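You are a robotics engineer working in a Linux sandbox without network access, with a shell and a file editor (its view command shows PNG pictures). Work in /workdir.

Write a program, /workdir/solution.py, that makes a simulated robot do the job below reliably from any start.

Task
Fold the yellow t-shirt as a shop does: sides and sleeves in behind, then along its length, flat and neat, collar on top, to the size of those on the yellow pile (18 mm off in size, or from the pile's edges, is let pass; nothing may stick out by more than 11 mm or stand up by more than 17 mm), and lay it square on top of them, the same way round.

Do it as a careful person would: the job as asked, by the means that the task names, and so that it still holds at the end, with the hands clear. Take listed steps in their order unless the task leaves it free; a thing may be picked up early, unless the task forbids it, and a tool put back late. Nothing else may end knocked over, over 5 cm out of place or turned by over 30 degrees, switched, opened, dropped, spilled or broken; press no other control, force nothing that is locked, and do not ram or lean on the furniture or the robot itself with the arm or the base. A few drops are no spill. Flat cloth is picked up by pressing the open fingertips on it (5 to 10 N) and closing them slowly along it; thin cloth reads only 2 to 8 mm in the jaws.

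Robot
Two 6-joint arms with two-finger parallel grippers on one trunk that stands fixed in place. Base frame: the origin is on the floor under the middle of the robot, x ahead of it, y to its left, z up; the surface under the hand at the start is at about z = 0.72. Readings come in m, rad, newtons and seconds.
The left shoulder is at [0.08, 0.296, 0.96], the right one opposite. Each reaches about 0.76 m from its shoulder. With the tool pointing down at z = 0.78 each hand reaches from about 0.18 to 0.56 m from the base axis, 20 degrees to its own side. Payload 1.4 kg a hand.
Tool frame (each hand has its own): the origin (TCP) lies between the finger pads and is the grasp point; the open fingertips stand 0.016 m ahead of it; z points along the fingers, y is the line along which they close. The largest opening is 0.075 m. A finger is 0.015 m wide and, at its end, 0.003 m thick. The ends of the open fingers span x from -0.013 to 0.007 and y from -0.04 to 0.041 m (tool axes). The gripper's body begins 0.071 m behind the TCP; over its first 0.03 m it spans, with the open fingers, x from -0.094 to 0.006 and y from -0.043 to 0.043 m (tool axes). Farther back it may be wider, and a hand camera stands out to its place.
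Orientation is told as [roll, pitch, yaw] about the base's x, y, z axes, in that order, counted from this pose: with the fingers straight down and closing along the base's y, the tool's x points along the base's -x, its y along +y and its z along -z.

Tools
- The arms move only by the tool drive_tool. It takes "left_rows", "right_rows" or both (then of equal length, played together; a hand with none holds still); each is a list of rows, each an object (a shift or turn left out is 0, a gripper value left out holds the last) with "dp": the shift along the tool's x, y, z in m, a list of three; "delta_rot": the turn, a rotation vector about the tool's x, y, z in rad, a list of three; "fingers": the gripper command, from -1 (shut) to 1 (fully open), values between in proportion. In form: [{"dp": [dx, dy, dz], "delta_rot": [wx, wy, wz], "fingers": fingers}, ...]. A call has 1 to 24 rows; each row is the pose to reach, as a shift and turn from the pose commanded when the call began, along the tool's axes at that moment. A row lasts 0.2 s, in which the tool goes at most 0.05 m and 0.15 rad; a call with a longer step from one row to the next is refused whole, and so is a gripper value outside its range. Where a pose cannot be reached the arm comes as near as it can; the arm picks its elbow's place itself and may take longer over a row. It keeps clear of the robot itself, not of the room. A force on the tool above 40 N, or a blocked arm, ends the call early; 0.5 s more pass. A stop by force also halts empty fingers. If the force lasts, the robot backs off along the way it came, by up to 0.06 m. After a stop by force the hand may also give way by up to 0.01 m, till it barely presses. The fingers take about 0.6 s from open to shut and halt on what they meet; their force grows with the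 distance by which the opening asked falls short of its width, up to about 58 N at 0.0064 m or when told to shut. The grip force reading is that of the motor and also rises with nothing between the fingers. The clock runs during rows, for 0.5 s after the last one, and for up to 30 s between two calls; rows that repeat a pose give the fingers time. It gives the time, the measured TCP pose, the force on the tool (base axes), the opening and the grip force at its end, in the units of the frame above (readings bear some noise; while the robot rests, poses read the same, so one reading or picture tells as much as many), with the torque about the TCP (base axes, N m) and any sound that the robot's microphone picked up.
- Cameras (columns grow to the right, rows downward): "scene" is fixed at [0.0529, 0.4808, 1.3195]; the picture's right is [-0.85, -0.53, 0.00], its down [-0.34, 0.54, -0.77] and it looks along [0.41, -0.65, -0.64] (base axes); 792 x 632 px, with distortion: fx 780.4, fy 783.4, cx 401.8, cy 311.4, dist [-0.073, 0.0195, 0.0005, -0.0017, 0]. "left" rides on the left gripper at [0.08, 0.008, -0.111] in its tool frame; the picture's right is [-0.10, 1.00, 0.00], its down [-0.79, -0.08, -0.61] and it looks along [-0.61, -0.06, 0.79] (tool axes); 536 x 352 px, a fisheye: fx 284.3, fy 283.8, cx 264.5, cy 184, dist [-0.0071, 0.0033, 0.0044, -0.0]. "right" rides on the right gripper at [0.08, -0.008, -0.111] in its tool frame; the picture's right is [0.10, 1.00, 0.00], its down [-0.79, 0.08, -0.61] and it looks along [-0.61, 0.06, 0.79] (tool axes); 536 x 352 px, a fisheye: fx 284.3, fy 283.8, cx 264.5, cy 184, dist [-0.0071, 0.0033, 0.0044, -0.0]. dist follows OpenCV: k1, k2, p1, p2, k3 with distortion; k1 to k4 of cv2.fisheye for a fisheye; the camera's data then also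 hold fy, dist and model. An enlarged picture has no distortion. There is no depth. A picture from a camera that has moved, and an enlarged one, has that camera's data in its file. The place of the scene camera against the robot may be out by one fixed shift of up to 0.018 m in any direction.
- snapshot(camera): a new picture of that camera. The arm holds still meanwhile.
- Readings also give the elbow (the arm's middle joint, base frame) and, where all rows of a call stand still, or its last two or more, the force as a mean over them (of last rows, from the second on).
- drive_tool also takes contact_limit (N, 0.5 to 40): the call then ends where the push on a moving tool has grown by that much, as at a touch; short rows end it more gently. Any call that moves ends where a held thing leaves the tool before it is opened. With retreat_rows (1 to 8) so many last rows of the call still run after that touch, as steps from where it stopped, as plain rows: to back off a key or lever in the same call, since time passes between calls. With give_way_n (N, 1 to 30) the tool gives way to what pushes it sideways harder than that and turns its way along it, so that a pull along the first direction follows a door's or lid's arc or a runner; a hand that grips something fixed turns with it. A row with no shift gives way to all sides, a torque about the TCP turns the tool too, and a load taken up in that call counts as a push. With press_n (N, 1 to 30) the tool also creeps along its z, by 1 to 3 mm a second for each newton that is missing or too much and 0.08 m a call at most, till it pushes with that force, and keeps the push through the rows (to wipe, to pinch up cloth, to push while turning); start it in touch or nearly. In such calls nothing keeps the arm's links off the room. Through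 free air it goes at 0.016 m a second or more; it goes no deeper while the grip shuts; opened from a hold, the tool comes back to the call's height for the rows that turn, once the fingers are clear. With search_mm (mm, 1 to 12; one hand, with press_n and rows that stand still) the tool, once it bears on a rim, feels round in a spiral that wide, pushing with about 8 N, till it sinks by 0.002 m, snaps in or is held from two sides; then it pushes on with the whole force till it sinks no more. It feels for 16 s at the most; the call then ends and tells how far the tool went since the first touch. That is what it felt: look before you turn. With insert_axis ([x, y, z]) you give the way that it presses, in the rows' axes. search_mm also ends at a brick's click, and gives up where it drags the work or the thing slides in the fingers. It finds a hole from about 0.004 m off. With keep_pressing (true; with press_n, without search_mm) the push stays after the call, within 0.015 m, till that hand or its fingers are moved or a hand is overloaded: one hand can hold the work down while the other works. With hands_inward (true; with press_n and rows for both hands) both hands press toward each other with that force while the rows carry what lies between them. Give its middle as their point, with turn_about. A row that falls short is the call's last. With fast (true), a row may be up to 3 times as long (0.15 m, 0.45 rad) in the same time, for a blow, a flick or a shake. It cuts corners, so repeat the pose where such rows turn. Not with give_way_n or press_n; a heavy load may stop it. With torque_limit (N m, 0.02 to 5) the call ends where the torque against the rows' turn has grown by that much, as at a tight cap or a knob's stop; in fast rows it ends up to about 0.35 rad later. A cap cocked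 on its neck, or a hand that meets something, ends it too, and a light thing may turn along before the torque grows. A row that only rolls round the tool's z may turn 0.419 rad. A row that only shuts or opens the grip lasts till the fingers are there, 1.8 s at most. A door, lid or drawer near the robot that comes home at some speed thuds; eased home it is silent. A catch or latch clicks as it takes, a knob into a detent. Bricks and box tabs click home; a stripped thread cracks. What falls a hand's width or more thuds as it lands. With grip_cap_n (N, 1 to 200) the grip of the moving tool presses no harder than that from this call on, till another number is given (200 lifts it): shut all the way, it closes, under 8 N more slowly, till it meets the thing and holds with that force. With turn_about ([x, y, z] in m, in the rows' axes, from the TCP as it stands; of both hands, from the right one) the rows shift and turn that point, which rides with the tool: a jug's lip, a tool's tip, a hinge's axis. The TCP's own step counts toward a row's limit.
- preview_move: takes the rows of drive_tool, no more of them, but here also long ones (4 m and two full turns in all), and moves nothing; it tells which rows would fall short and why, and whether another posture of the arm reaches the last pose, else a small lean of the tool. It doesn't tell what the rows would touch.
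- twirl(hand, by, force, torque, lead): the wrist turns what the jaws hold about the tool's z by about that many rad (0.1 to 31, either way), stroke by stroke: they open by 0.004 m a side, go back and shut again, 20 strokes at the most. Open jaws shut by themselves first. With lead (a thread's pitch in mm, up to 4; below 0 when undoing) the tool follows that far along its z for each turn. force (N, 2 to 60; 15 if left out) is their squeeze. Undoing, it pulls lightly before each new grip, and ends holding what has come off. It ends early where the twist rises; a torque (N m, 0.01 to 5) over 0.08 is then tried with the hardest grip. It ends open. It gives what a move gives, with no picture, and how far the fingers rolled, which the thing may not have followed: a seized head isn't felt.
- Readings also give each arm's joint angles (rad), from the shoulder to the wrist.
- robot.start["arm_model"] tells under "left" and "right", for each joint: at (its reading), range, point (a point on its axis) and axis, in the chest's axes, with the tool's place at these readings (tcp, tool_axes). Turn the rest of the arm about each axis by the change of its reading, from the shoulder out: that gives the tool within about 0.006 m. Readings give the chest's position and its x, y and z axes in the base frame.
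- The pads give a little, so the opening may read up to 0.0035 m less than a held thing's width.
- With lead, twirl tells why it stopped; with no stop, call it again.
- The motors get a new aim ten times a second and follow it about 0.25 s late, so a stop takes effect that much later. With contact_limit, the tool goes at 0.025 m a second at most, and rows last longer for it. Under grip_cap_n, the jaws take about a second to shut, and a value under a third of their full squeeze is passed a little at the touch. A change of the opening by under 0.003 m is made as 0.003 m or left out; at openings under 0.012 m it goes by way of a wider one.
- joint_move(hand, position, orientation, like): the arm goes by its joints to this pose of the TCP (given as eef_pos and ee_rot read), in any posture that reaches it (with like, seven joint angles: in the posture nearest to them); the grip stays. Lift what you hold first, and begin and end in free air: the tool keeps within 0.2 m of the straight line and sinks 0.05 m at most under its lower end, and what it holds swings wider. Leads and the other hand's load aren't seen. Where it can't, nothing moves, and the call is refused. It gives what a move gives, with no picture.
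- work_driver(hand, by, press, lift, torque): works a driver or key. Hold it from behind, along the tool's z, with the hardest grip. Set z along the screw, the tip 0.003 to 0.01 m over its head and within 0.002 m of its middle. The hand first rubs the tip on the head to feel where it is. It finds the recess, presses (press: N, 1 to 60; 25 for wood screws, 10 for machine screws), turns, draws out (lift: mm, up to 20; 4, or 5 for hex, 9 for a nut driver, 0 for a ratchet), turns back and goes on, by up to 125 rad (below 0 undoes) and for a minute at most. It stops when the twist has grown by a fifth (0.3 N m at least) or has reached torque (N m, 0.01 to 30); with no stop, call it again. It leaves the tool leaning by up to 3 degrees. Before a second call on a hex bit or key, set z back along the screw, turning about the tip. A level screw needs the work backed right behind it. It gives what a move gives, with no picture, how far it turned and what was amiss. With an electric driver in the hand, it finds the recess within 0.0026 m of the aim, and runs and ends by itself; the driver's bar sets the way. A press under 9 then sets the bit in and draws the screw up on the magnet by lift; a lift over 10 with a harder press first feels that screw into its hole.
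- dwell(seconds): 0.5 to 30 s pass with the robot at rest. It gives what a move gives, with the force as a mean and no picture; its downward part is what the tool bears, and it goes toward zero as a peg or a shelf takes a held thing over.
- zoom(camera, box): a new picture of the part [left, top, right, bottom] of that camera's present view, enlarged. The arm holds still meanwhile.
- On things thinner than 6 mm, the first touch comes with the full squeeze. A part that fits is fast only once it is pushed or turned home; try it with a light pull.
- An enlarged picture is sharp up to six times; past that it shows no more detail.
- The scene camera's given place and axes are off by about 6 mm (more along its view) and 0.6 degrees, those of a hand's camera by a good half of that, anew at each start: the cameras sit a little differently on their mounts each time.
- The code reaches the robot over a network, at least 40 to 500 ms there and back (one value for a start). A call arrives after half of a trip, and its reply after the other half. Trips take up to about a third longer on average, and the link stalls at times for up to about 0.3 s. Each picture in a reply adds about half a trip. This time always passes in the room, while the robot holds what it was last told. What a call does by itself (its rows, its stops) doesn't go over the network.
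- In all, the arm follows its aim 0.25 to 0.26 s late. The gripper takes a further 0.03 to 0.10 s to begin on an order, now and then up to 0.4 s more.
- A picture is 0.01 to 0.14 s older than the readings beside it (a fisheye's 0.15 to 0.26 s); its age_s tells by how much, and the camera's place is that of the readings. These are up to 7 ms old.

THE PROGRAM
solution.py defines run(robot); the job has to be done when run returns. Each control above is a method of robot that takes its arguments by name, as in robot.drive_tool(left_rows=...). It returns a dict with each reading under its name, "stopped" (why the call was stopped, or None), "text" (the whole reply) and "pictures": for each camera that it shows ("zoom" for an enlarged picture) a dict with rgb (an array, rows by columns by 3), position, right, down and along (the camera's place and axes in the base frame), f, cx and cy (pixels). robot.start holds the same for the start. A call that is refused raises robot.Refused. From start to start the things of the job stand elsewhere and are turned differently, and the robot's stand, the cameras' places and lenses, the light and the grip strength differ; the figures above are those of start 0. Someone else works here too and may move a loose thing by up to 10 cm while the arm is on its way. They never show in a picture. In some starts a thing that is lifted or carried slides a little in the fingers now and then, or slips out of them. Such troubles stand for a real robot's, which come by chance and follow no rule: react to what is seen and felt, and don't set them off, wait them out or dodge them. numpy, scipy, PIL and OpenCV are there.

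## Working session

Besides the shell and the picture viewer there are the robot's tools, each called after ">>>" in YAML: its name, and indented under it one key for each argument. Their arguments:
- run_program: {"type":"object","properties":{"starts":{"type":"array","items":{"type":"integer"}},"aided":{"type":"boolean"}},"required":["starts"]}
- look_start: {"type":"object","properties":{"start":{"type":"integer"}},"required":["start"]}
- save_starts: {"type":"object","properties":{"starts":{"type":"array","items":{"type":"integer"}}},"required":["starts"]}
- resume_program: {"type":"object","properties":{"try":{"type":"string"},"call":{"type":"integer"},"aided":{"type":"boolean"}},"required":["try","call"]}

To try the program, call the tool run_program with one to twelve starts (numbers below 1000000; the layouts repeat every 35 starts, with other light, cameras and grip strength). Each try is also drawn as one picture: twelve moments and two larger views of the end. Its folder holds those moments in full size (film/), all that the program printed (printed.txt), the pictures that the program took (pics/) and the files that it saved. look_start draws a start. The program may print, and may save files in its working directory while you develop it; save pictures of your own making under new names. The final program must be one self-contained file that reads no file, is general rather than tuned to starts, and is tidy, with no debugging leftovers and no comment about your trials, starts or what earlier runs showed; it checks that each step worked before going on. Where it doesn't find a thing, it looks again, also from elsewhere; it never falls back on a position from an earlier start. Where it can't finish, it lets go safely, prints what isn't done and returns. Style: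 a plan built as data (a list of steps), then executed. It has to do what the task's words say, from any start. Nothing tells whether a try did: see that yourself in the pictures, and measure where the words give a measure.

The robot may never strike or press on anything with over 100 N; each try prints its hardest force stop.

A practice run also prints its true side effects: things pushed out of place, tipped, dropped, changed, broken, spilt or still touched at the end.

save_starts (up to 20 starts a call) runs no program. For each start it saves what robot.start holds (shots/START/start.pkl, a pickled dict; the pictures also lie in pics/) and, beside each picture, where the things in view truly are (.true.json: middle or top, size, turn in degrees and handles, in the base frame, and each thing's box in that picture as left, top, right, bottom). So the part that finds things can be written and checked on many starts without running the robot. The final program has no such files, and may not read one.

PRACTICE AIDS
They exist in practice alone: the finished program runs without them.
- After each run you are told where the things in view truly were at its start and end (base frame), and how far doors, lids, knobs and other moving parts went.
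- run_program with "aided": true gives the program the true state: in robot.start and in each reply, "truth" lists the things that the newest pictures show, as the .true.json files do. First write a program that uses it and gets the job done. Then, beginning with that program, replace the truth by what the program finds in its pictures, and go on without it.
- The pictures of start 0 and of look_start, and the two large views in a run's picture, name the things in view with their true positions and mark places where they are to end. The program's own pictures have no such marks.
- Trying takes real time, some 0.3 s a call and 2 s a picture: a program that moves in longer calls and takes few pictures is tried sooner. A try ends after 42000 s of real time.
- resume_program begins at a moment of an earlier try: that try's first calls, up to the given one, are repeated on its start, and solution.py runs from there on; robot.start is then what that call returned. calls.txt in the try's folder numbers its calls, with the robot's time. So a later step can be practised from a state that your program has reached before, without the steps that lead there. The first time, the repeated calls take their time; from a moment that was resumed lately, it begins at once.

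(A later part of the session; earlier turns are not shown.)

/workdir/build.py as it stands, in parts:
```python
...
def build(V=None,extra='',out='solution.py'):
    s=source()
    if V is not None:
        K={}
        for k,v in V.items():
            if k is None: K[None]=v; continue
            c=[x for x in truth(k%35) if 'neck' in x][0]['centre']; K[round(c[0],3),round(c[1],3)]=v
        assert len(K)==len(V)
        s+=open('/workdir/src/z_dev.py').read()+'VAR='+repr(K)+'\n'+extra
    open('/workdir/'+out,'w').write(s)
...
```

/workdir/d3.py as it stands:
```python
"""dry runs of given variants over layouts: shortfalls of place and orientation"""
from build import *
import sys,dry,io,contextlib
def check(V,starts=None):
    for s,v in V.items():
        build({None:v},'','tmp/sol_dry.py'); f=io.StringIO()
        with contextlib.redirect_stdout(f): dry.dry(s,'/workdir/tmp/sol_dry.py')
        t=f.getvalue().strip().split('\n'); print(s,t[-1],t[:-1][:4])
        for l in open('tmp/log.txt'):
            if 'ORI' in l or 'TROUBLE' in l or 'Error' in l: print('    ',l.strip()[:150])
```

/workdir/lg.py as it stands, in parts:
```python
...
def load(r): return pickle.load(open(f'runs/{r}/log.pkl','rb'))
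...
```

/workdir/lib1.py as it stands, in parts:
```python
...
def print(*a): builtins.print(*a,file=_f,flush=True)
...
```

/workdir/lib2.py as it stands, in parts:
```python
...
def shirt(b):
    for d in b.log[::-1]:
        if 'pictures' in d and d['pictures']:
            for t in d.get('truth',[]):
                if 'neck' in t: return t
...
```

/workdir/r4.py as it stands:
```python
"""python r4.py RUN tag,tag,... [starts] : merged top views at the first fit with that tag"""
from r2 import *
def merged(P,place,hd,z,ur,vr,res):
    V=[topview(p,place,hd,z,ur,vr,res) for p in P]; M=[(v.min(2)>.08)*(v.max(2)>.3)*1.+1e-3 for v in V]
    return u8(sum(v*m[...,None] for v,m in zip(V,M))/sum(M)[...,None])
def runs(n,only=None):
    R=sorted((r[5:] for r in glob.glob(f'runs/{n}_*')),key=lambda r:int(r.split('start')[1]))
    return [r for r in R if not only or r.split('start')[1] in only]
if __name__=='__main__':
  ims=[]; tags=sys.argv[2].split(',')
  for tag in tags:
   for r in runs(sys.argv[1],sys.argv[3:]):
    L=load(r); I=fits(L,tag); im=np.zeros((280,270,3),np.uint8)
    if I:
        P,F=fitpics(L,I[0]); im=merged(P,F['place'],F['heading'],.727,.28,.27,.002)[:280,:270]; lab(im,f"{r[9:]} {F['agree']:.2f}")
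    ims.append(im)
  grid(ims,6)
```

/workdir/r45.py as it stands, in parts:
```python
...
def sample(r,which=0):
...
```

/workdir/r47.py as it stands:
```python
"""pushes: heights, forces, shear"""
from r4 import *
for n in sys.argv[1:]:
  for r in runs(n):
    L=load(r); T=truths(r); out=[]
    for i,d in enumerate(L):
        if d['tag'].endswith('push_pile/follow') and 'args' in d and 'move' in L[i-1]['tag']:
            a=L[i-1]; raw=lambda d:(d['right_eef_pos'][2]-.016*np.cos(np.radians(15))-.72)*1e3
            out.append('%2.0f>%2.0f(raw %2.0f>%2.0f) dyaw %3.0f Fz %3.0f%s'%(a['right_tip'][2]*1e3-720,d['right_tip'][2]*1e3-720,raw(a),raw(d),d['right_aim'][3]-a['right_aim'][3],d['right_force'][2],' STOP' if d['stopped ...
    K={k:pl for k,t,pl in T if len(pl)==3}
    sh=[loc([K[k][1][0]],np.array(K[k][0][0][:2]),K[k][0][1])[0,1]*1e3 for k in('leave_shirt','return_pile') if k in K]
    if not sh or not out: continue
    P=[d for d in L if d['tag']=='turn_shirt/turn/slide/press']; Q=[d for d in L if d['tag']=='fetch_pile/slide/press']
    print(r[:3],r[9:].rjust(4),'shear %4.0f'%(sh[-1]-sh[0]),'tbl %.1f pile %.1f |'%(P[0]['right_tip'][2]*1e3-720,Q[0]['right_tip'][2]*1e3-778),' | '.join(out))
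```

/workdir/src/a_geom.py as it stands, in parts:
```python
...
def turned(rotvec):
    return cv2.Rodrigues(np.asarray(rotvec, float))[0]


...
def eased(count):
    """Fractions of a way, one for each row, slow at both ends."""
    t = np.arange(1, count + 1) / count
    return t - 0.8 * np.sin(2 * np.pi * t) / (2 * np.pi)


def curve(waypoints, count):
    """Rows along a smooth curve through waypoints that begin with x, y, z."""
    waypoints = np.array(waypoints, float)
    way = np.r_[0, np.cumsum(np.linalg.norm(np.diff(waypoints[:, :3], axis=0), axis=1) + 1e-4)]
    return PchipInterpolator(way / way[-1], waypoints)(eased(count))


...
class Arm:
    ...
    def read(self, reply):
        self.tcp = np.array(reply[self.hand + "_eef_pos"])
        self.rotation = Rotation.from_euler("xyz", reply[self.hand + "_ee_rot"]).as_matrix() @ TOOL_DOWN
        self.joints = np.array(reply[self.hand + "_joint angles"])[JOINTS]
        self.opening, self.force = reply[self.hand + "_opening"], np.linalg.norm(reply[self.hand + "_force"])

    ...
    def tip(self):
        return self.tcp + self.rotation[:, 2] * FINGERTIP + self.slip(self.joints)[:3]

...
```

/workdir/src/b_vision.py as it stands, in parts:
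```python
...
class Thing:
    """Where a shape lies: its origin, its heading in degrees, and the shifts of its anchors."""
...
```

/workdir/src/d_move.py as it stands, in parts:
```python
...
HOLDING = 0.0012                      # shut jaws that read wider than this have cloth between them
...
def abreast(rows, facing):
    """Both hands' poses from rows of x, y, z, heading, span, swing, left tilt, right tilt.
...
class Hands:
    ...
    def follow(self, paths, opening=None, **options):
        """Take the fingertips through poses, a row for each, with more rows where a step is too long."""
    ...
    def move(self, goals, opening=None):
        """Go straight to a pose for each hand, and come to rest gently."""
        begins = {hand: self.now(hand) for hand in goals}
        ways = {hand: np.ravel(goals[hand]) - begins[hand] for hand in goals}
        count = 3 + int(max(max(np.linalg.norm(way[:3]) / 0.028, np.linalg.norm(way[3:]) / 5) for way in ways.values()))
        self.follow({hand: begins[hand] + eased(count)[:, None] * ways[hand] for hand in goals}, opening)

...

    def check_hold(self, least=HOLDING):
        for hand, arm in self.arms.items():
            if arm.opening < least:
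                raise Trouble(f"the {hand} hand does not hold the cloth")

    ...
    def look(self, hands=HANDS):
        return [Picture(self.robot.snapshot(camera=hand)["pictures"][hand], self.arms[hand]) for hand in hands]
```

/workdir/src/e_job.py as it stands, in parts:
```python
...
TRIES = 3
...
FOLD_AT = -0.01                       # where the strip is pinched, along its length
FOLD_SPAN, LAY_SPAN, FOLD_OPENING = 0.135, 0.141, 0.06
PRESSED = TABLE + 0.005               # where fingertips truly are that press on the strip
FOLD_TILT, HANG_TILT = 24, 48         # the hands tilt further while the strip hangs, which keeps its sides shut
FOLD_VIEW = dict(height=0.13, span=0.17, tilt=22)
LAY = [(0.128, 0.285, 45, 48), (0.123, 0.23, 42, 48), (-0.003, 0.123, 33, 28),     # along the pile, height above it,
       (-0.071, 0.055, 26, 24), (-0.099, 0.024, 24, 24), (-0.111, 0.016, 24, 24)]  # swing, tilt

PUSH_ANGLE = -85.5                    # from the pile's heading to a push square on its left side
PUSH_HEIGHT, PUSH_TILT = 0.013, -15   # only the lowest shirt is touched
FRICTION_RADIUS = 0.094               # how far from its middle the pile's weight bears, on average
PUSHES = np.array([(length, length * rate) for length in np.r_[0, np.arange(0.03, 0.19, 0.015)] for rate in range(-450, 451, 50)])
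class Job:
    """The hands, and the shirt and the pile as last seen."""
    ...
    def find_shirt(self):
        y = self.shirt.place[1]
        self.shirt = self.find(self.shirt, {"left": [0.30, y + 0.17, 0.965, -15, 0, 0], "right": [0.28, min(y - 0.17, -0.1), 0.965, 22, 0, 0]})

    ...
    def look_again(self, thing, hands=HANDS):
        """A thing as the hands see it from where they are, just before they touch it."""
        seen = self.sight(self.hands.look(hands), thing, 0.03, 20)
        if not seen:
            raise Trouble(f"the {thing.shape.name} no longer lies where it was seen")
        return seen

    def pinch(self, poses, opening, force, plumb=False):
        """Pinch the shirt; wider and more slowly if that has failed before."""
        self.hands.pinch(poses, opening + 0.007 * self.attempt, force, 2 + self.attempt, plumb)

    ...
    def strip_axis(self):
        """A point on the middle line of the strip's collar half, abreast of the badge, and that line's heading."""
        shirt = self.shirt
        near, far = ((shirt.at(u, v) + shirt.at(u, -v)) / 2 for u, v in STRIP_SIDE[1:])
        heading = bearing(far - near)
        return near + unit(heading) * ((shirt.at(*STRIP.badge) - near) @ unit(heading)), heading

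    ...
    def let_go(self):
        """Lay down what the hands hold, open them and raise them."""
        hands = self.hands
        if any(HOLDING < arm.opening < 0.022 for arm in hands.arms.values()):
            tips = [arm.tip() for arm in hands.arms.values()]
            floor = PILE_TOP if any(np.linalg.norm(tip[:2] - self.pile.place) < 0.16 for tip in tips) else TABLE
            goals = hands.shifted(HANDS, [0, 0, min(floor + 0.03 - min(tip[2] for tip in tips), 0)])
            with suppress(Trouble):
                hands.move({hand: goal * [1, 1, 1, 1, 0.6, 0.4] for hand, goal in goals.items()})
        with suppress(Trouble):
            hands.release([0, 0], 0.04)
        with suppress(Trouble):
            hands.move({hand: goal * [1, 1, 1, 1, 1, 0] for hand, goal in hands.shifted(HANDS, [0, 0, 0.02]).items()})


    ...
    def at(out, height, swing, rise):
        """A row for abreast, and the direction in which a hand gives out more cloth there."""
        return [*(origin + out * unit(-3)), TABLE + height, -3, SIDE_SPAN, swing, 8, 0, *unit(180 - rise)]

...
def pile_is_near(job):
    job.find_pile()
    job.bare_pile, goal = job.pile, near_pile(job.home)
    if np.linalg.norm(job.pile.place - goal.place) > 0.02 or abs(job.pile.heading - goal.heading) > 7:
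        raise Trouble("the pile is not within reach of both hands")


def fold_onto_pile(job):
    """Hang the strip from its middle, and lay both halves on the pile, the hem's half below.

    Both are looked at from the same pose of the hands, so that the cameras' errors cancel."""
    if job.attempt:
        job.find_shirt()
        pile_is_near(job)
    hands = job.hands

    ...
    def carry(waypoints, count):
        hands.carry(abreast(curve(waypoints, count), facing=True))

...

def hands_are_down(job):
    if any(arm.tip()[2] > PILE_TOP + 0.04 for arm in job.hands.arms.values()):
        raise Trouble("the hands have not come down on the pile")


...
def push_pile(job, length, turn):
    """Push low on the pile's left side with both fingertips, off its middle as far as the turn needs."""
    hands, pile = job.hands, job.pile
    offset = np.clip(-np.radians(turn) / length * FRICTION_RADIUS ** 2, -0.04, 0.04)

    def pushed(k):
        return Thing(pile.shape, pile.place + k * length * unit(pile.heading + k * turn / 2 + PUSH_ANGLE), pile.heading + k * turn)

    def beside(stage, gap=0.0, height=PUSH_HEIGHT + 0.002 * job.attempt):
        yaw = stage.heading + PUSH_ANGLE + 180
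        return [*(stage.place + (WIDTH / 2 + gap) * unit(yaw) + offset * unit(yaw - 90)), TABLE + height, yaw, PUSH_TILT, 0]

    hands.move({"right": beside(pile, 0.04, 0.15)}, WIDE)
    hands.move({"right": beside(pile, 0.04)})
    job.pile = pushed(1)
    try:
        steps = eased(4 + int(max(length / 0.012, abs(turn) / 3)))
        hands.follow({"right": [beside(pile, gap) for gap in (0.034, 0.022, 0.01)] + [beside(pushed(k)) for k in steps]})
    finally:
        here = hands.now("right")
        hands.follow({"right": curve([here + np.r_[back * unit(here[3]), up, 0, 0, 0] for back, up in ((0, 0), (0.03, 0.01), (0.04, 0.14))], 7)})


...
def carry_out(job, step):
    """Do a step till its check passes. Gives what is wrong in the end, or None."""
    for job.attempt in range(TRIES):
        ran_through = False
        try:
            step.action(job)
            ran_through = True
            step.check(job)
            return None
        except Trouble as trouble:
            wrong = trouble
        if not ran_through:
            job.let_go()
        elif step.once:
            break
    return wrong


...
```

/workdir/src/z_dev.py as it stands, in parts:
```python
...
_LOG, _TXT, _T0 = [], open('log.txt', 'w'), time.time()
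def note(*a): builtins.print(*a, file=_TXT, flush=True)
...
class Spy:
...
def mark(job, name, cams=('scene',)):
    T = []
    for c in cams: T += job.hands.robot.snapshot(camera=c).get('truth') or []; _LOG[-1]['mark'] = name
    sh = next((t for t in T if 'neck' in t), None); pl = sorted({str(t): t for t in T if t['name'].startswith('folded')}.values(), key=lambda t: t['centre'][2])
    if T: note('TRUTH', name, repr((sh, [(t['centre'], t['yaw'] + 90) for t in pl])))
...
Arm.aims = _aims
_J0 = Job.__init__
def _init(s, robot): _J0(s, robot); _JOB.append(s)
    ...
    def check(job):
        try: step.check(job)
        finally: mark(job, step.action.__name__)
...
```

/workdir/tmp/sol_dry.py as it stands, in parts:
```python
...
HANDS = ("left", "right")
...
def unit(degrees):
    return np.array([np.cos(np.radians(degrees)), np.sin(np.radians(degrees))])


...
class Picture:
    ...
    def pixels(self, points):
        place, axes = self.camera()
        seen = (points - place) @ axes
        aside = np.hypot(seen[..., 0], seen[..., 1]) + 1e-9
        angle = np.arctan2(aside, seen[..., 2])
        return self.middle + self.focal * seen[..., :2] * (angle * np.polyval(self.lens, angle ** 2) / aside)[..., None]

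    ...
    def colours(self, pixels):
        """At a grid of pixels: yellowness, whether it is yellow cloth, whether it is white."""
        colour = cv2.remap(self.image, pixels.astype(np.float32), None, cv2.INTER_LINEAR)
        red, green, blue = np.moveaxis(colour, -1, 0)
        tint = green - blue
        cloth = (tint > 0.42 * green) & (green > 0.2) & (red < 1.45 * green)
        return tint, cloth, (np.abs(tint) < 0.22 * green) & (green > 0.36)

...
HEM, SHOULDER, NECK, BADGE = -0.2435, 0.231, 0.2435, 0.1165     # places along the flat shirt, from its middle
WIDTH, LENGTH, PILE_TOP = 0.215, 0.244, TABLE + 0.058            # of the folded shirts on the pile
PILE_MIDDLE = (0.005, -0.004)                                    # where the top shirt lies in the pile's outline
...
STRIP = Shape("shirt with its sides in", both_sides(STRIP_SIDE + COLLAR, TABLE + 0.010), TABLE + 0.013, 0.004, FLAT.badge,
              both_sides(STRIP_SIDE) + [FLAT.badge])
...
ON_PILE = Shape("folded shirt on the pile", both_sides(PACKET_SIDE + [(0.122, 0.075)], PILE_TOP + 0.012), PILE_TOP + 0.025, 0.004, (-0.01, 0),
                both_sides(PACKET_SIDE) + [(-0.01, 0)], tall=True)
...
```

```bash
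cd /workdir; python r47.py 038 039 040; python r7.py 040; cat dry.py | head -80
```

```text
038 1049 shear   -5 tbl 3.5 pile -1.4 | 11>12(raw 16>18) dyaw -26 Fz   5 |  9>12(raw 18>19) dyaw  15 Fz  10
038 1066 shear   -2 tbl 1.7 pile -1.1 | 11> 9(raw 10> 8) dyaw -11 Fz   0 | 12> 4(raw 12> 4) dyaw  15 Fz  17 STOP | 15>11(raw 19>15) dyaw  18 Fz   0
038 1107 shear   -3 tbl 1.0 pile -1.2 | 11> 8(raw 13>10) dyaw -32 Fz   1 | 10> 8(raw 12> 9) dyaw  19 Fz   0
038 1290 shear    0 tbl 1.4 pile -1.8 | 11> 7(raw 13> 9) dyaw   5 Fz  -1 |  9> 9(raw 11>10) dyaw -14 Fz   2
038 1440 shear    2 tbl 1.8 pile -0.7 | 10> 9(raw 11>10) dyaw -36 Fz  -1 |  9> 9(raw  9>11) dyaw  37 Fz  -1
038 1463 shear   -3 tbl 1.5 pile -1.5 | 12> 8(raw 16>12) dyaw -31 Fz   1 | 13> 6(raw 17>10) dyaw  21 Fz  -2
038 1474 shear   -2 tbl 2.6 pile -1.8 | 11>13(raw 15>17) dyaw -37 Fz   4 |  8>14(raw 11>18) dyaw  32 Fz  10
038 1502 shear   -3 tbl 3.1 pile -2.2 | 10>13(raw 13>16) dyaw -36 Fz   5 | 10>12(raw 13>15) dyaw  22 Fz   6
038 1519 shear    1 tbl 2.6 pile -1.9 | 10> 8(raw  6> 5) dyaw -21 Fz  -0 | 11>-0(raw  7>-1) dyaw  14 Fz  25 | 13>11(raw 11>10) dyaw   6 Fz  -1 | 13>12(raw 11>10) dyaw   3 Fz  -0
038 1523 shear    0 tbl 8.3 pile -1.1 | 10>10(raw 14>13) dyaw -36 Fz   1 | 10>12(raw 11>14) dyaw  22 Fz   9
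038 1543 shear    3 tbl 4.6 pile -2.7 |  9>11(raw  9>11) dyaw  -8 Fz  -1 | 10>10(raw 10>11) dyaw   6 Fz   4 | 10>14(raw 11>16) dyaw   0 Fz   3 |  9>13(raw 10>15) dyaw  -4 Fz   2
038 1566 shear   -0 tbl 4.5 pile -0.9 |  9>14(raw 10>16) dyaw   0 Fz   6
040 1049 shear   -5 tbl 3.4 pile -2.1 | 13>14(raw 18>19) dyaw -26 Fz   2 | 12>14(raw 19>20) dyaw  -2 Fz   5 | 15>13(raw 22>19) dyaw  18 Fz  10
040 1066 shear   -1 tbl 2.1 pile -1.2 | 13>12(raw 14>13) dyaw -11 Fz   0 | 16> 9(raw 15>10) dyaw  18 Fz  -1
040 1107 shear   -4 tbl 1.4 pile -1.8 | 14>15(raw 17>18) dyaw -32 Fz   5 | 14>13(raw 17>16) dyaw  18 Fz   5
040 1290 shear    1 tbl 1.4 pile -2.1 | 14>10(raw 17>12) dyaw   5 Fz  -1 | 12>15(raw 14>16) dyaw -13 Fz   6
040 1440 shear    0 tbl 1.5 pile -1.0 | 12>13(raw 16>16) dyaw -31 Fz   3 | 14>11(raw 14>13) dyaw  32 Fz   1
040 1463 shear   -4 tbl 1.5 pile -1.3 | 16>16(raw 22>21) dyaw -30 Fz   8 | 17> 9(raw 21>11) dyaw  27 Fz  -1
040 1474 shear   -3 tbl 2.7 pile -2.0 | 14>15(raw 17>17) dyaw -37 Fz   3 | 11>13(raw 13>16) dyaw  26 Fz   0
040 1502 shear   -7 tbl 2.9 pile -2.4 | 15>14(raw 19>18) dyaw -32 Fz   4 | 14>13(raw 17>15) dyaw  22 Fz   1
040 1519 shear   -1 tbl 2.4 pile -2.7 | 15> 8(raw 14> 7) dyaw -19 Fz  -2 | 14>10(raw 13> 9) dyaw   0 Fz  -1 | 13>13(raw 12>13) dyaw  10 Fz  -2
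040 1523 shear  -72 tbl 8.0 pile -1.8 | 14>15(raw 17>17) dyaw -36 Fz   4 | 16>15(raw 18>17) dyaw  27 Fz  24
040 1543 shear  -13 tbl 4.7 pile -3.4 | 12>16(raw 13>18) dyaw  -8 Fz   2 | 14>16(raw 16>19) dyaw  15 Fz  11 | 13>17(raw 14>20) dyaw -14 Fz   6
040 1566 shear   -8 tbl 4.2 pile -1.2 | 12>15(raw 15>19) dyaw   8 Fz   7 | 14>15(raw 18>19) dyaw  -8 Fz   7
1049 [('fold_onto_pile/pinch/pinch/press/move',), ('fold_onto_pile/follow',)] jaws [(6.7, 5.3)] []
    strip (-235 -102) ( 232 -102) ( 235   98) (-227  113) own (-235   51) (-236  -44) ( 134   54) ( 138  -60) 0.739
    laid  (-117  -98) ( 113  -91) (  96  114) (-125   97) own (  83   64   2) (  89  -49   7) (  51  -33  17) (  32  -39  24) ( 110   13   2) 0.817 W 195 205 mid 0 11 pile [3, 10] -8
1066 [('fold_onto_pile/pinch/pinch/press/move',), ('fold_onto_pile/follow',)] jaws [(6.3, 6.3)] []
    strip (-231  -98) ( 228 -102) ( 241   92) (-222   91) own (-227   36) (-232  -31) ( 156   55) ( 134  -56) 0.747
    laid  (-131  -87) (  96 -138) ( 120   86) (-115   84) own (  70   27   7) (  77  -67   4) (  65    7   1) (  54  -44  15) ( 124  -19  -3) 0.819 W 171 224 mid -1 -25 pile [4, 9] -3
1107 [('fold_onto_pile/pinch/pinch/press/move',), ('fold_onto_pile/follow',)] jaws [(6.4, 5.9)] []
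    strip (-233  -98) ( 227 -107) ( 235  101) (-224  100) own (-229   36) (-232  -29) ( 152   46) ( 139  -53) 0.74
    laid  (-126  -93) ( 101 -130) ( 113  109) (-121   95) own (  67   30   8) (  69  -31  16) (  64    4   9) (  64  -14  23) ( 124  -11  -2) 0.814 W 189 239 mid 1 -10 pile [3, 8] -5
1290 [('fold_onto_pile/pinch/pinch/press/move',), ('fold_onto_pile/follow',)] jaws [(7.1, 5.0)] []
    strip (-234  -99) ( 234 -102) ( 236   90) (-226  109) own (-232   48) (-234  -31) ( 146   49) ( 139  -55) 0.74
    laid  (-122  -99) ( 103 -123) ( 106  113) (-123   95) own (  86   41  13) (  66  -39  15) (  64   13   9) (  33  -36  25) ( 119    5   1) 0.814 W 195 237 mid -1 -5 pile [3, 9] -3
1440 [('fold_onto_pile/pinch/pinch/press/move',), ('fold_onto_pile/follow',)] jaws [(6.1, 6.5)] []
    strip (-236  -93) ( 231 -103) ( 237   91) (-226  102) own (-229   50) (-233  -23) ( 142   41) ( 128  -48) 0.744
    laid  (-110  -93) ( 111 -108) ( 103  121) (-118   96) own (  93   62   5) (  84  -41   4) (  68    5   9) (  51  -22  27) ( 120   15  -1) 0.815 W 190 229 mid 1 6 pile [2, 9] -2
1463 [('fold_onto_pile/pinch/pinch/press/move',), ('fold_onto_pile/follow',)] jaws [(6.2, 6.4)] []
    strip (-239  -91) ( 226 -113) ( 233   98) (-223  121) own (-229   61) (-233  -33) ( 141   34) ( 137  -56) 0.739
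    laid  (-116 -112) ( 105 -123) ( 118   97) (-113  105) own (  48   34   5) (  80  -26   6) (  42   -2  22) (  39  -47  22) ( 122  -11   0) 0.82 W 218 221 mid -3 -12 pile [3, 9] -5
1474 [('fold_onto_pile/pinch/pinch/press/move',), ('fold_onto_pile/follow',)] jaws [(5.9, 5.3)] []
    strip (-236  -96) ( 229 -112) ( 231  106) (-223  110) own (-228   56) (-232  -28) ( 153   40) ( 142  -44) 0.741
    laid  (-116  -93) ( 109 -116) ( 108  111) (-116  110) own (  72   47  13) (  77  -16  15) (  64    4  14) (  53    5  30) ( 115    1   2) 0.821 W 203 228 mid 8 -2 pile [3, 9] -4
1502 [('fold_onto_pile/pinch/pinch/press/move',), ('fold_onto_pile/follow',)] jaws [(7.0, 5.3)] []
    strip (-235  -96) ( 230 -112) ( 233   97) (-223  116) own (-229   51) (-232  -36) ( 146   35) ( 142  -50) 0.742
    laid  (-102 -110) ( 118 -107) ( 111  115) (-117  109) own (  51   32  10) (  69  -48  14) (  63  -11  13) (  54    0  16) ( 119   11   1) 0.819 W 219 223 mid 0 3 pile [3, 9] -4
1519 [('fold_onto_pile/pinch/pinch/press/move',), ('fold_onto_pile/follow',)] jaws [(6.9, 6.2)] ['the pile is not within reach of both hands']
    strip (-230 -109) ( 237  -92) ( 230  110) (-227   88) own (-226   25) (-233  -39) ( 143   53) ( 145  -42) 0.742
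    laid  (-126  -85) (  98 -124) ( 110  100) (-116  103) own (  75   26  12) (  91  -64   6) (  54   -8   8) (  32  -39  20) ( 110  -12   2) 0.812 W 189 224 mid 8 -12 pile [3, 8] -6
1523 [('fold_onto_pile/pinch/pinch/press/move',), ('fold_onto_pile/follow',)] jaws [(6.9, 6.3)] []
    strip (-229  -84) ( 235 -104) ( 232   97) (-221  120) own (-230   53) (-225  -20) ( 139   40) ( 141  -60) 0.741
    laid  ( -95 -107) ( 127  -87) ( 102  127) (-125  105) own (  64   35  11) (  92  -27  21) (  65    6  22) (  52  -22  20) ( 121   19  -2) 0.821 W 213 215 mid 0 20 pile [2, 10] -1
1543 [('fold_onto_pile/pinch/pinch/press/move',), ('fold_onto_pile/follow',)] jaws [(5.8, 6.5)] []
    strip (-235  -90) ( 230 -110) ( 235   98) (-217  110) own (-226   56) (-230  -20) ( 147   32) ( 145  -54) 0.742
    laid  (-122  -87) (  91 -134) ( 122   84) (-107  102) own (  62   61   5) (  97  -52   5) (  60    0  10) (  47  -38  13) ( 122  -21  -2) 0.817 W 190 218 mid 7 -24 pile [6, 13] 6
1566 [('fold_onto_pile/pinch/pinch/press/move',), ('fold_onto_pile/follow',)] jaws [(6.2, 6.4)] []
    strip (-233 -109) ( 233 -101) ( 231  105) (-226  107) own (-227   39) (-236  -52) ( 128   40) ( 143  -41) 0.738
    laid  (-112 -105) ( 114 -113) ( 105  120) (-110  109) own (  80   33  12) ( 100  -59   7) (  58  -10  11) (  66   -2  21) ( 119    0  -1) 0.816 W 214 234 mid 1 3 pile [7, 13] 6
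"""kinematic dry run of solution.py, with rendered stand-in pictures taken from the job's own belief"""
import pickle,numpy as np,sys,os,time
from scipy.spatial.transform import Rotation as Rot
from cam import truth
def dry(start,path='/workdir/solution.py',verbose=False):
    T=truth(start); os.chdir('/workdir/tmp'); G={}; exec(open(path).read(),G); R0=G['TOOL_DOWN']
    class Fake:
        class Refused(Exception): pass
        def __init__(s):
            s.start=pickle.load(open(f'/workdir/shots/{start}/start.pkl','rb')); s.start['truth']=T; s.st={k:v for k,v in s.start.items() if k not in('pictures','arm_model')}
            s.A={h:G['Arm'](h,s.start) for h in('left','right')}; s.worst=[]
        def drive_tool(s,**a):
            n=None
            for h in('left','right'):
                rows=a.get(h+'_rows')
                if not rows: continue
                assert 1<=len(rows)<=24 and n in(None,len(rows)); n=len(rows); A=s.A[h]; q=A.joints
                p=np.array(s.st[h+'_eef_pos']);R=Rot.from_euler('xyz',s.st[h+'_ee_rot']).as_matrix()@R0; lp=np.zeros(3);lw=np.zeros(3)
                for r in rows:
                    dp=np.array(r.get('dp',[0,0,0.]));w=np.array(r.get('delta_rot',[0,0,0.]))
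                    if np.linalg.norm(dp-lp)>.05 or max(np.linalg.norm(w-lw),(Rot.from_rotvec(lw).inv()*Rot.from_rotvec(w)).magnitude())>.15: print('!!! step too long',h,np.linalg.norm(dp-lp),np.linalg.norm(w-lw))
                    lp,lw=dp,w
                    if 'fingers' in r: assert -1<=r['fingers']<=1; s.st[h+'_opening']=max((r['fingers']+1)/2*.075,.003)
                    R1=R@Rot.from_rotvec(w).as_matrix(); tip=p+R@dp+R1[:,2]*.016; q=A.inverse(tip,R1,q); t1,R2,_=A.forward(q)
                    if np.linalg.norm(t1-tip)>.002: print('  short',h,np.round(tip,3),round(np.linalg.norm(t1-tip)*1e3))
                s.st[h+'_eef_pos']=list(p+R@dp); s.st[h+'_ee_rot']=list(Rot.from_matrix(R1@R0).as_euler('xyz')); j=np.zeros(7); j[G['JOINTS']]=q; s.st[h+'_joint angles']=list(j); A.read(s.st)
            s.st['clock']+=.2*n+.5
            return {**s.st,'stopped':None,'text':''}
        def dwell(s,seconds): s.st['clock']+=seconds; return {**s.st,'stopped':None,'text':''}
        def snapshot(s,camera): s.st['clock']+=.17; return {**s.st,'pictures':{camera:s.start['pictures'][camera]},'truth':None}
    sh=next(t for t in T if 'neck' in t); c=np.array(sh['own_corners'])[:,:2]; o=(c[0]+c[1])/2; hd=G['bearing'](np.array(sh['neck'][:2])-o)
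    pl=max((t for t in T if t['name'].startswith('folded')),key=lambda t:t['centre'][2],default={'centre':[.45,-.54,.77],'yaw':-80}); Thing=G['Thing']; seen=set()
    def search(pictures,shape,area,headings):
        if shape not in seen and shape is G['FLAT']: seen.add(shape); return Thing(shape,o-G['unit'](hd)*G['HEM'],hd)
        if shape not in seen and shape is G['PILE']: seen.add(shape); return Thing(shape,pl['centre'][:2],pl['yaw']+90)
        return Thing(shape,[(area[0]+area[1])/2,(area[2]+area[3])/2],np.mean(headings))
    def fit(pictures,guess,*a,**k): guess.edge_count,guess.agreement=300,1.; return guess
    G['search']=search; G['_fit0' if '_fit0' in G else 'fit']=fit
    F=Fake(); t0=time.process_time(); G['run'](F); print(start,'clock',round(F.st['clock']),'cpu',round(time.process_time()-t0,1)); os.chdir('/workdir')
if __name__=='__main__':
    for s in sys.argv[1:]: dry(int(s))
```

```bash
cd /workdir; grep -v '^ ' runs/040_start1523/log.txt | cut -c1-110 | tail -42; python - <<'E'
from r4 import *
for r in runs('040'):
    L=load(r); P=[d for d in L if d['tag'].startswith('fold_onto_pile/pinch/pinch') and 'press' not in d['tag']][-1]
    E=[d for d in L if d['tag']=='fold_onto_pile/follow'][-1]
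    print(r[9:],'zcorr',np.round([725-P[h+'_tip'][2]*1e3 for h in HANDS],1),'end off',[np.round((E[h+'_tip']-E[h+'_aim'][:3])*1e3) for h in HANDS],np.round(E['left_tip'],3),np.round(E['right_tip'],3))
E
```

```text
43 turn_strip/turn/slide/follow 22 t=72.5 real=2018 
44 turn_strip/turn/slide/move/follow 5 t=74.2 real=2060 
45 strip_is_ahead/find_shirt/find/move/follow 16 t=78.0 real=2070 
TRUTH turn_strip ({'name': 'yellow t-shirt', 'centre': [0.466, 0.106, 0.726], 'corners': [[0.217, 0.009, 0.728
49 fetch_pile/find_pile/find/move/follow 14 t=81.7 real=2088 
51 fetch_pile/move/follow 6 t=83.5 real=2095 
53 fetch_pile/slide/move/follow 3 t=84.8 real=2102 
54 fetch_pile/slide/press/move/follow 5 t=86.4 real=2111 
55 fetch_pile/slide/press 7 t=88.3 real=2130 
56 fetch_pile/slide/follow 15 t=91.9 real=2159 
57 fetch_pile/slide/move/follow 5 t=93.5 real=2172 
58 pile_is_near/find_pile/find/move/follow 7 t=95.4 real=2179 
TRUTH fetch_pile ({'name': 'yellow t-shirt', 'centre': [0.466, 0.106, 0.726], 'corners': [[0.217, 0.009, 0.728
61 fold_onto_pile/move/follow 21 t=100.5 real=2196 
64 fold_onto_pile/move/follow 14 t=104.1 real=2212 
67 fold_onto_pile/move/follow 6 t=106.0 real=2221 
68 fold_onto_pile/pinch/pinch/press/move/follow 4 t=107.4 real=2247 
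70 fold_onto_pile/pinch/pinch/press 4 t=108.9 real=2327 
71 fold_onto_pile/pinch/pinch 2 t=115.4 real=2812 
72 fold_onto_pile/carry/carry/follow 4 t=116.8 real=2901 
73 fold_onto_pile/carry/carry/follow 21 t=121.6 real=3212 
74 fold_onto_pile/carry/carry/follow 10 t=124.2 real=3368 
75 fold_onto_pile/follow 10 t=126.9 real=3594 
TRUTH fold_onto_pile ({'name': 'yellow t-shirt', 'centre': [0.399, -0.197, 0.796], 'corners': [[0.306, -0.309,
79 leave_shirt/release/follow 5 t=128.7 real=3695 
80 leave_shirt/move/follow 19 t=133.1 real=3706 
81 side_view/shirt_is_on_pile/find_pile/find/move/follow 6 t=134.9 real=3711 
84 side_view/move/follow 20 t=139.7 real=3731 
86 side_view/move/follow 20 t=144.3 real=3745 
TRUTH leave_shirt ({'name': 'yellow t-shirt', 'centre': [0.399, -0.197, 0.796], 'corners': [[0.307, -0.311, 0.
88 return_pile/move/follow 3 t=145.6 real=3750 
89 return_pile/push_pile/move/follow 22 t=150.6 real=3764 
90 return_pile/push_pile/move/follow 7 t=152.5 real=3769 
91 return_pile/push_pile/follow 19 t=156.9 real=4006 
92 return_pile/push_pile/follow 7 t=158.9 real=4084 
93 return_pile/find_pile/find/move/follow 22 t=163.9 real=4099 
95 return_pile/push_pile/move/follow 21 t=168.9 real=4117 
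96 return_pile/push_pile/move/follow 7 t=170.8 real=4125 
97 return_pile/push_pile/follow 16 t=174.6 real=4224 
98 return_pile/push_pile/follow 7 t=176.6 real=4247 
99 return_pile/find_pile/find/move/follow 22 t=181.6 real=4261 
TRUTH return_pile ({'name': 'yellow t-shirt', 'centre': [0.345, -0.407, 0.795], 'corners': [[0.459, -0.525, 0.
1049 zcorr [-3.5  4.6] end off [array([ 2., -1.,  6.]), array([9., 2., 5.])] [ 0.3 -0.1  0.8] [ 0.3 -0.3  0.8]
1066 zcorr [-4.2 -2.1] end off [array([ 6., -3.,  5.]), array([11., -2.,  2.])] [ 0.3 -0.1  0.8] [ 0.3 -0.3  0.8]
1107 zcorr [ 2.6 -0.5] end off [array([ 6., -2.,  5.]), array([ 9., -1.,  3.])] [ 0.3 -0.1  0.8] [ 0.3 -0.3  0.8]
1290 zcorr [-0.2  0.7] end off [array([ 4., -3.,  5.]), array([ 7., -1.,  4.])] [ 0.3 -0.1  0.8] [ 0.3 -0.3  0.8]
1440 zcorr [-0.6  0.5] end off [array([ 7., -1.,  5.]), array([11., -0.,  6.])] [ 0.3 -0.1  0.8] [ 0.3 -0.3  0.8]
1463 zcorr [0.1 1.8] end off [array([ 6., -4.,  4.]), array([ 7., -1.,  3.])] [ 0.3 -0.1  0.8] [ 0.3 -0.3  0.8]
1474 zcorr [5.6 2.2] end off [array([ 6., -2.,  6.]), array([10.,  0.,  4.])] [ 0.3 -0.1  0.8] [ 0.3 -0.3  0.8]
1502 zcorr [3.7 2. ] end off [array([ 5., -4.,  6.]), array([11.,  1.,  4.])] [ 0.3 -0.1  0.8] [ 0.3 -0.3  0.8]
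1519 zcorr [-2.2 -3.7] end off [array([ 4., -1.,  5.]), array([6., 2., 5.])] [ 0.3 -0.1  0.8] [ 0.3 -0.3  0.8]
1523 zcorr [-2.6  5. ] end off [array([ 4., -2.,  6.]), array([10.,  1.,  5.])] [ 0.3 -0.1  0.8] [ 0.3 -0.3  0.8]
1543 zcorr [-2.2  3.9] end off [array([ 7., -3.,  7.]), array([ 9., -0.,  6.])] [ 0.3 -0.2  0.8] [ 0.3 -0.3  0.8]
1566 zcorr [-1.8  3.9] end off [array([ 6., -3.,  5.]), array([10., -1.,  5.])] [ 0.3 -0.2  0.8] [ 0.3 -0.3  0.8]
```

```bash
cd /workdir; cat > r48.py <<'E'
from r45 import *
S=[]
for r in runs(sys.argv[1]):
    P,pile,T=sample(r); L=load(r); D=[d for d in L if d['tag'].startswith('fold_onto_pile/pinch/pinch') and 'press' not in d['tag']][-1]
    for p in P: p.error[-1]+=.725-D[p.arm.hand+'_tip'][2]
    S.append((r,P,pile,T))
def reach(p,pile,side,us,z,agg):
    u,v=np.meshgrid(us,np.arange(.05,.15,.002),indexing='ij')
    pts=np.dstack([pile.at(*PILE_MIDDLE)+u[...,None]*unit(pile.heading)+side*v[...,None]*unit(pile.heading+90),np.full(u.shape,PILE_TOP+z)])
    tint,cloth,white=p.colours(p.pixels(pts)); return agg(.05+.002*((tint>0)&~white).sum(1))*side*1e3
for us,z,agg in [(np.arange(u0,u1,.005),z,np.max) for u0,u1 in((.085,.111),(.07,.111),(.085,.121)) for z in (.004,.008,.012)]:
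    R=np.array([[reach(P[0],pile,1,us,z,agg),reach(P[1],pile,-1,us,z,agg),T['L'][1],T['R'][1],T['neck'][1]] for r,P,pile,T in S])
    e=(R[:,0]+R[:,1])/2; t=(R[:,2]+R[:,3])/2; b=np.polyfit(e,t,1)
    print(us[0],round(us[-1],3),z,agg.__name__,'bias L %.1f(%.1f) R %.1f(%.1f) mid %.1f(%.1f)'%((R[:,0]-R[:,2]).mean(),(R[:,0]-R[:,2]).std(),(R[:,1]-R[:,3]).mean(),(R[:,1]-R[:,3]).std(),(e-t).mean(),(e-t).std()),'fit',np.round(b,2),'res %.1f'%(t-np.polyval(b,e)).std())
    if z==.008 and us[0]==.085 and us[-1]<.115: print(np.c_[[int(s[0][9:]) for s in S],R,e,t])
E
python r48.py 040
```

```text
0.085 0.11 0.004 max bias L -0.3(8.2) R 5.1(8.9) mid 2.4(6.7) fit [ 1.5 -1.6] res 5.2
0.085 0.11 0.008 max bias L 0.7(4.7) R 3.0(8.3) mid 1.8(5.3) fit [ 1.3 -1.2] res 4.4
[[1049.   118.  -102.   114.6  -90.2   13.5    8.    12.2]
 [1066.    98.  -128.    86.3 -139.2  -19.6  -15.   -26.4]
 [1107.   106.  -126.   109.3 -131.7  -10.2  -10.   -11.2]
 [1290.   114.  -120.   114.7 -124.8    4.3   -3.    -5. ]
 [1440.   122.  -106.   121.7 -108.2   15.2    8.     6.7]
 [1463.    96.  -122.    96.7 -122.4  -10.5  -13.   -12.8]
 [1474.   108.  -114.   117.4 -117.9    1.    -3.    -0.2]
 [1502.   116.  -100.   115.  -107.    12.4    8.     4. ]
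 [1519.   102.  -116.   100.  -125.5  -12.5   -7.   -12.8]
 [1523.   126.  -104.   127.8  -87.8   17.1   11.    20. ]
 [1543.    88.  -124.    84.8 -135.3  -21.9  -18.   -25.3]
 [1566.   124.  -106.   121.8 -113.6   -0.5    9.     4.1]]
0.085 0.11 0.012 max bias L 4.2(5.0) R 2.8(6.4) mid 3.5(4.9) fit [ 1.1 -3.5] res 4.8
0.07 0.11 0.004 max bias L 4.3(11.1) R 4.0(9.8) mid 4.2(9.0) fit [ 2.1 -4.4] res 6.5
0.07 0.11 0.008 max bias L 5.5(9.8) R 1.0(8.8) mid 3.2(7.8) fit [ 1.8 -2.7] res 5.4
0.07 0.11 0.012 max bias L 6.8(7.3) R -1.9(9.3) mid 2.5(6.8) fit [ 1.6 -1.7] res 4.9
0.085 0.12 0.004 max bias L 0.2(7.8) R 4.8(8.7) mid 2.5(6.5) fit [ 1.5 -1.8] res 5.0
0.085 0.12 0.008 max bias L 0.8(4.4) R 2.8(8.2) mid 1.8(5.1) fit [ 1.3 -1.2] res 4.2
0.085 0.12 0.012 max bias L 4.2(5.0) R 2.8(6.4) mid 3.5(4.9) fit [ 1.1 -3.5] res 4.8
```

```bash
cd /workdir; sed -e 's/^    for p in P: p.error\[-1\].*$//' r48.py > r49.py; python r49.py 040; diff -q src/e_job.py old/src039/e_job.py; mkdir -p old/src040; cp src/*.py old/src040/
```

```text
0.085 0.11 0.004 max bias L 0.5(9.4) R 6.0(8.1) mid 3.2(7.3) fit [ 1.7 -2.8] res 5.2
0.085 0.11 0.008 max bias L 2.2(5.5) R 6.1(4.7) mid 4.2(4.4) fit [ 1.1 -4.2] res 4.2
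[[1049.   116.   -88.   114.6  -90.2   13.5   14.    12.2]
 [1066.    94.  -126.    86.3 -139.2  -19.6  -16.   -26.4]
 [1107.   108.  -124.   109.3 -131.7  -10.2   -8.   -11.2]
 [1290.   114.  -122.   114.7 -124.8    4.3   -4.    -5. ]
 [1440.   122.  -108.   121.7 -108.2   15.2    7.     6.7]
 [1463.    96.  -124.    96.7 -122.4  -10.5  -14.   -12.8]
 [1474.   114.  -116.   117.4 -117.9    1.    -1.    -0.2]
 [1502.   120.  -100.   115.  -107.    12.4   10.     4. ]
 [1519.   102.  -114.   100.  -125.5  -12.5   -6.   -12.8]
 [1523.   124.   -80.   127.8  -87.8   17.1   22.    20. ]
 [1543.   102.  -126.    84.8 -135.3  -21.9  -12.   -25.3]
 [1566.   124.  -102.   121.8 -113.6   -0.5   11.     4.1]]
0.085 0.11 0.012 max bias L 3.5(3.6) R 3.6(4.9) mid 3.6(3.3) fit [ 1.1 -3.5] res 3.1
0.07 0.11 0.004 max bias L 4.2(11.8) R 3.1(10.1) mid 3.7(9.5) fit [ 2.1 -3.4] res 7.3
0.07 0.11 0.008 max bias L 5.8(9.3) R -0.2(10.2) mid 2.8(8.5) fit [ 1.9 -1.9] res 6.4
0.07 0.11 0.012 max bias L 7.8(8.2) R -0.5(7.9) mid 3.7(7.1) fit [ 1.6 -3.5] res 5.2
0.085 0.12 0.004 max bias L 1.5(8.7) R 5.6(7.9) mid 3.6(7.1) fit [ 1.6 -3.4] res 5.4
0.085 0.12 0.008 max bias L 2.3(5.5) R 6.1(4.7) mid 4.2(4.3) fit [ 1.1 -4.3] res 4.0
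0.085 0.12 0.012 max bias L 3.5(3.6) R 3.5(4.7) mid 3.5(3.3) fit [ 1.1 -3.5] res 3.2
Files src/e_job.py and old/src039/e_job.py differ
```

```bash
cd /workdir; python - <<'E'
s=open('src/e_job.py').read()
a=s.index('def fold_onto_pile(job):'); b=s.index('def hands_are_down(job):')
new='''def over_pile(pile, along, height, swing=0, tilt=FOLD_TILT, span=LAY_SPAN, turn=0):
    """A row for abreast, on the pile's middle line or on one that is turned about the place where the hands end."""
    end, heading = LAY[-1][0], pile.heading + turn
    return [*(pile.at(PILE_MIDDLE[0] + end, PILE_MIDDLE[1]) + (along - end) * unit(heading)), PILE_TOP + height, heading, span, swing, tilt, tilt]


def collar_skew(job, errors):
    """How far the collar end lies to the pile's left. Each hand sees its own side while it still holds the fold."""
    u, v = np.meshgrid(np.arange(0.085, 0.111, 0.005), np.arange(0.05, 0.15, SKEW_STEP), indexing="ij")
    axes, middle, skew = turned([0, 0, np.radians(job.pile.heading)]), np.r_[job.pile.at(*PILE_MIDDLE), PILE_TOP + 0.012], 0
    for picture, picture.error, side in zip(job.hands.look(), errors, (1, -1)):
        tint, _, white = picture.colours(picture.pixels(middle + np.dstack([u, side * v, 0 * u]) @ axes.T))
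        skew += side * SKEW_STEP / 2 * ((tint > 0) & ~white).sum(1).max()
    return skew - SKEW_BIAS


def lay_on_pile(job, errors):
    """Lay the hanging strip down from the pile's far end. If it comes to lie askew, lift it and lay it again, turned."""
    hands, turn = job.hands, 0
    lay = [over_pile(job.pile, *waypoint) for waypoint in LAY]
    for tries_left in reversed(range(TRIES)):
        hands.carry(abreast(curve(lay[:3], 10), facing=True))
        hands.follow(abreast(curve(lay[2:], 10), facing=True))
        if not tries_left or hands.empty():
            break
        skew = collar_skew(job, errors)
        better = np.clip(turn - np.degrees(skew / LENGTH), -MOST_TURN, MOST_TURN)
        if abs(better - turn) < LEAST_TURN:
            break
        back, turn = [lay[-1], lay[3], lay[2]], better
        lay = [over_pile(job.pile, *waypoint, turn=turn) for waypoint in LAY]
        hands.carry(abreast(curve([*back, lay[0]], 15), facing=True))


def fold_onto_pile(job):
    """Hang the strip from its middle, and lay both halves on the pile, the hem's half below.

    Both are looked at from the same pose of the hands, so that the cameras' errors cancel."""
    if job.attempt:
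        job.find_shirt()
        pile_is_near(job)
    hands, arms = job.hands, job.hands.arms.values()

    def on_strip(height, swing=0, tilt=FOLD_TILT, span=FOLD_SPAN):
        point, heading = job.strip_axis()
        return [*(point + (FOLD_AT - BADGE) * unit(heading)), STRIP.top + height, heading, span, swing, tilt, tilt]

    hands.move(abreast(over_pile(job.pile, -0.03, **FOLD_VIEW), facing=True), FOLD_OPENING)
    job.pile = job.look_again(job.pile)
    errors_at_pile = [arm.error for arm in arms]
    hands.move(abreast(on_strip(**FOLD_VIEW), facing=True))
    job.shirt = job.look_again(job.shirt)
    hands.move(abreast(on_strip(0.04), facing=True))
    job.pinch(abreast(on_strip(0), facing=True), FOLD_OPENING, 12, plumb=True)
    felt = [np.r_[np.zeros(8), PRESSED - arm.tip()[2]] for arm in arms]
    lifted = on_strip(0.07, 4, tilt=FOLD_TILT + 6)
    hanging = np.add(on_strip(0.32, 32, tilt=HANG_TILT), [0.03, -0.06, 0, (job.pile.heading - job.shirt.heading) / 2, 0, 0, 0, 0])
    hands.carry(abreast(curve([on_strip(0), lifted], 4), facing=True))
    for arm, error in zip(arms, np.add(errors_at_pile, felt)):
        arm.error = error
    hands.carry(abreast(curve([lifted, on_strip(0.16, 12, tilt=HANG_TILT), hanging, over_pile(job.pile, *LAY[0])], 17), facing=True))
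    lay_on_pile(job, errors_at_pile)
    job.pile = Thing(ON_PILE, job.bare_pile.at(*PILE_MIDDLE), job.bare_pile.heading)


'''
s=s[:a]+new+s[b:]
s=s.replace('''    for picture, picture.error, side in zip(job.hands.look(), errors, (1, -1)):
''','''    for picture, error, side in zip(job.hands.look(), errors, (1, -1)):
        picture.error = error
''')
s=s.replace('''(-0.111, 0.016, 24, 24)]  # swing, tilt
''','''(-0.111, 0.016, 24, 24)]  # swing, tilt
LEAST_TURN, MOST_TURN = 1.7, 7        # of the way along the pile, when the shirt is laid again
SKEW_STEP, SKEW_BIAS = 0.002, 0.0035  # how finely the collar end is measured, and how far to the left it seems
''')
s=s.replace('''PUSH_HEIGHT, PUSH_TILT = 0.013, -15   # only the lowest shirt is touched
''','''PUSH_HEIGHT, PUSH_TILT = 0.0095, -16  # only the lowest shirt is touched
PUSH_STAGE = 0.045                    # the hand's height is set right again after so long a way
''')
s=s.replace('''height=PUSH_HEIGHT + 0.002 * job.attempt''','''height=PUSH_HEIGHT + 0.0015 * job.attempt''')
s=s.replace('''        steps = eased(4 + int(max(length / 0.012, abs(turn) / 3)))
        hands.follow({"right": [beside(pile, gap) for gap in (0.034, 0.022, 0.01)] + [beside(pushed(k)) for k in steps]})
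''','''        hands.move({"right": beside(pile, 0.012)})
        stages = 1 + int(max(length / PUSH_STAGE, abs(turn) / 12))
        for stage in range(stages):
            hands.follow({"right": [beside(pushed(k)) for k in (stage + eased(5)) / stages]})
''')
s=s.replace('''        if any(HOLDING < arm.opening < 0.022 for arm in hands.arms.values()):
''','''        if hands.loaded():
''')
s=s.replace('''        if not ran_through:
            job.let_go()
        elif step.once:
            break
''','''        if not ran_through or job.hands.loaded():
            job.let_go()
        if ran_through and step.once:
            break
''')
s=s.replace("if not tries_left or hands.empty():","if not tries_left or hands.loaded() < 2:")
open('src/e_job.py','w').write(s)
s=open('src/d_move.py').read()
s=s.replace('''    def check_hold(self, least=HOLDING):''','''    def loaded(self):
        """How many hands are shut on cloth."""
        return sum(HOLDING < arm.opening < 0.022 for arm in self.arms.values())

    def check_hold(self, least=HOLDING):''')
open('src/d_move.py','w').write(s)
s=open('src/z_dev.py').read()
if '_K0' not in s:
    s=s.replace("_J0 = Job.__init__","""_K0 = collar_skew
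def collar_skew(job, errors):
    k = _K0(job, errors); note('SKEW', round(k * 1e3, 1)); _LOG[-1]['skew'] = k; mark(job, 'lay'); return k
_J0 = Job.__init__""")
    open('src/z_dev.py','w').write(s)
E
grep -n "skew" src/a_geom.py src/b_vision.py src/d_move.py
python - <<'E'
import sys; sys.path.insert(0,'/workdir')
import d3; d3.check({5:{},26:{},0:{},13:{}})
E
grep -n "SKEW\|lay_on" /workdir/tmp/log.txt
```

```text
src/a_geom.py:38:def skew(v):
src/a_geom.py:121:            effect[:3] -= skew(point - tip) @ effect[3:]
5 5 clock 174 cpu 3.1 []
     ORI right return_pile/push_pile/move/follow/<genexpr>/_aims 20 [ 4.30e-01 -6.00e-02  8.70e-01  9.05e+01 -1.60e+01  0.00e+00]
26 26 clock 169 cpu 3.0 []
     ORI right turn_shirt/turn/slide/move/follow/<genexpr>/_aims 10 [ 0.5  -0.04  0.8  13.    0.    0.  ]
     ORI right side_is_in_reach/find_shirt/find/move/follow/<genexpr>/_aims 9 [ 0.5  -0.04  0.8  13.16  0.    0.  ]
0 0 clock 171 cpu 2.4 []
     ORI right return_pile/push_pile/move/follow/<genexpr>/_aims 20 [ 4.30e-01 -6.00e-02  8.70e-01  9.05e+01 -1.60e+01  0.00e+00]
     ORI right return_pile/push_pile/follow/<genexpr>/_aims 20 [  0.48  -0.17   0.87  64.25 -16.     0.  ]
     ORI right return_pile/find_pile/find/move/follow/<genexpr>/_aims 27 [  0.46  -0.18   0.88  54.68 -14.38   0.  ]
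13 13 clock 187 cpu 3.2 []
     ORI left turn_shirt/turn/slide/move/follow/<genexpr>/_aims 16 [  0.56   0.09   0.8  -43.14   0.     0.  ]
     ORI left turn_shirt/turn/slide/press/move/follow/<genexpr>/_aims 16 [  0.56   0.09   0.79 -43.14   0.     0.  ]
     ORI left turn_shirt/turn/slide/follow/<genexpr>/_aims 14 [  0.56   0.1    0.73 -42.04   0.     0.  ]
138:73 fold_onto_pile/lay_on_pile/carry/follow 10 t=114.7 real=2 
141:74 fold_onto_pile/lay_on_pile/follow 10 t=117.2 real=2 
144:SKEW 14.5
145:78 fold_onto_pile/lay_on_pile/carry/follow 15 t=121.2 real=2 
148:79 fold_onto_pile/lay_on_pile/carry/follow 10 t=123.7 real=2 
151:80 fold_onto_pile/lay_on_pile/follow 10 t=126.2 real=2 
154:SKEW 14.5
155:84 fold_onto_pile/lay_on_pile/carry/follow 15 t=130.3 real=2 
158:85 fold_onto_pile/lay_on_pile/carry/follow 10 t=132.8 real=2 
161:86 fold_onto_pile/lay_on_pile/follow 10 t=135.3 real=3 
```

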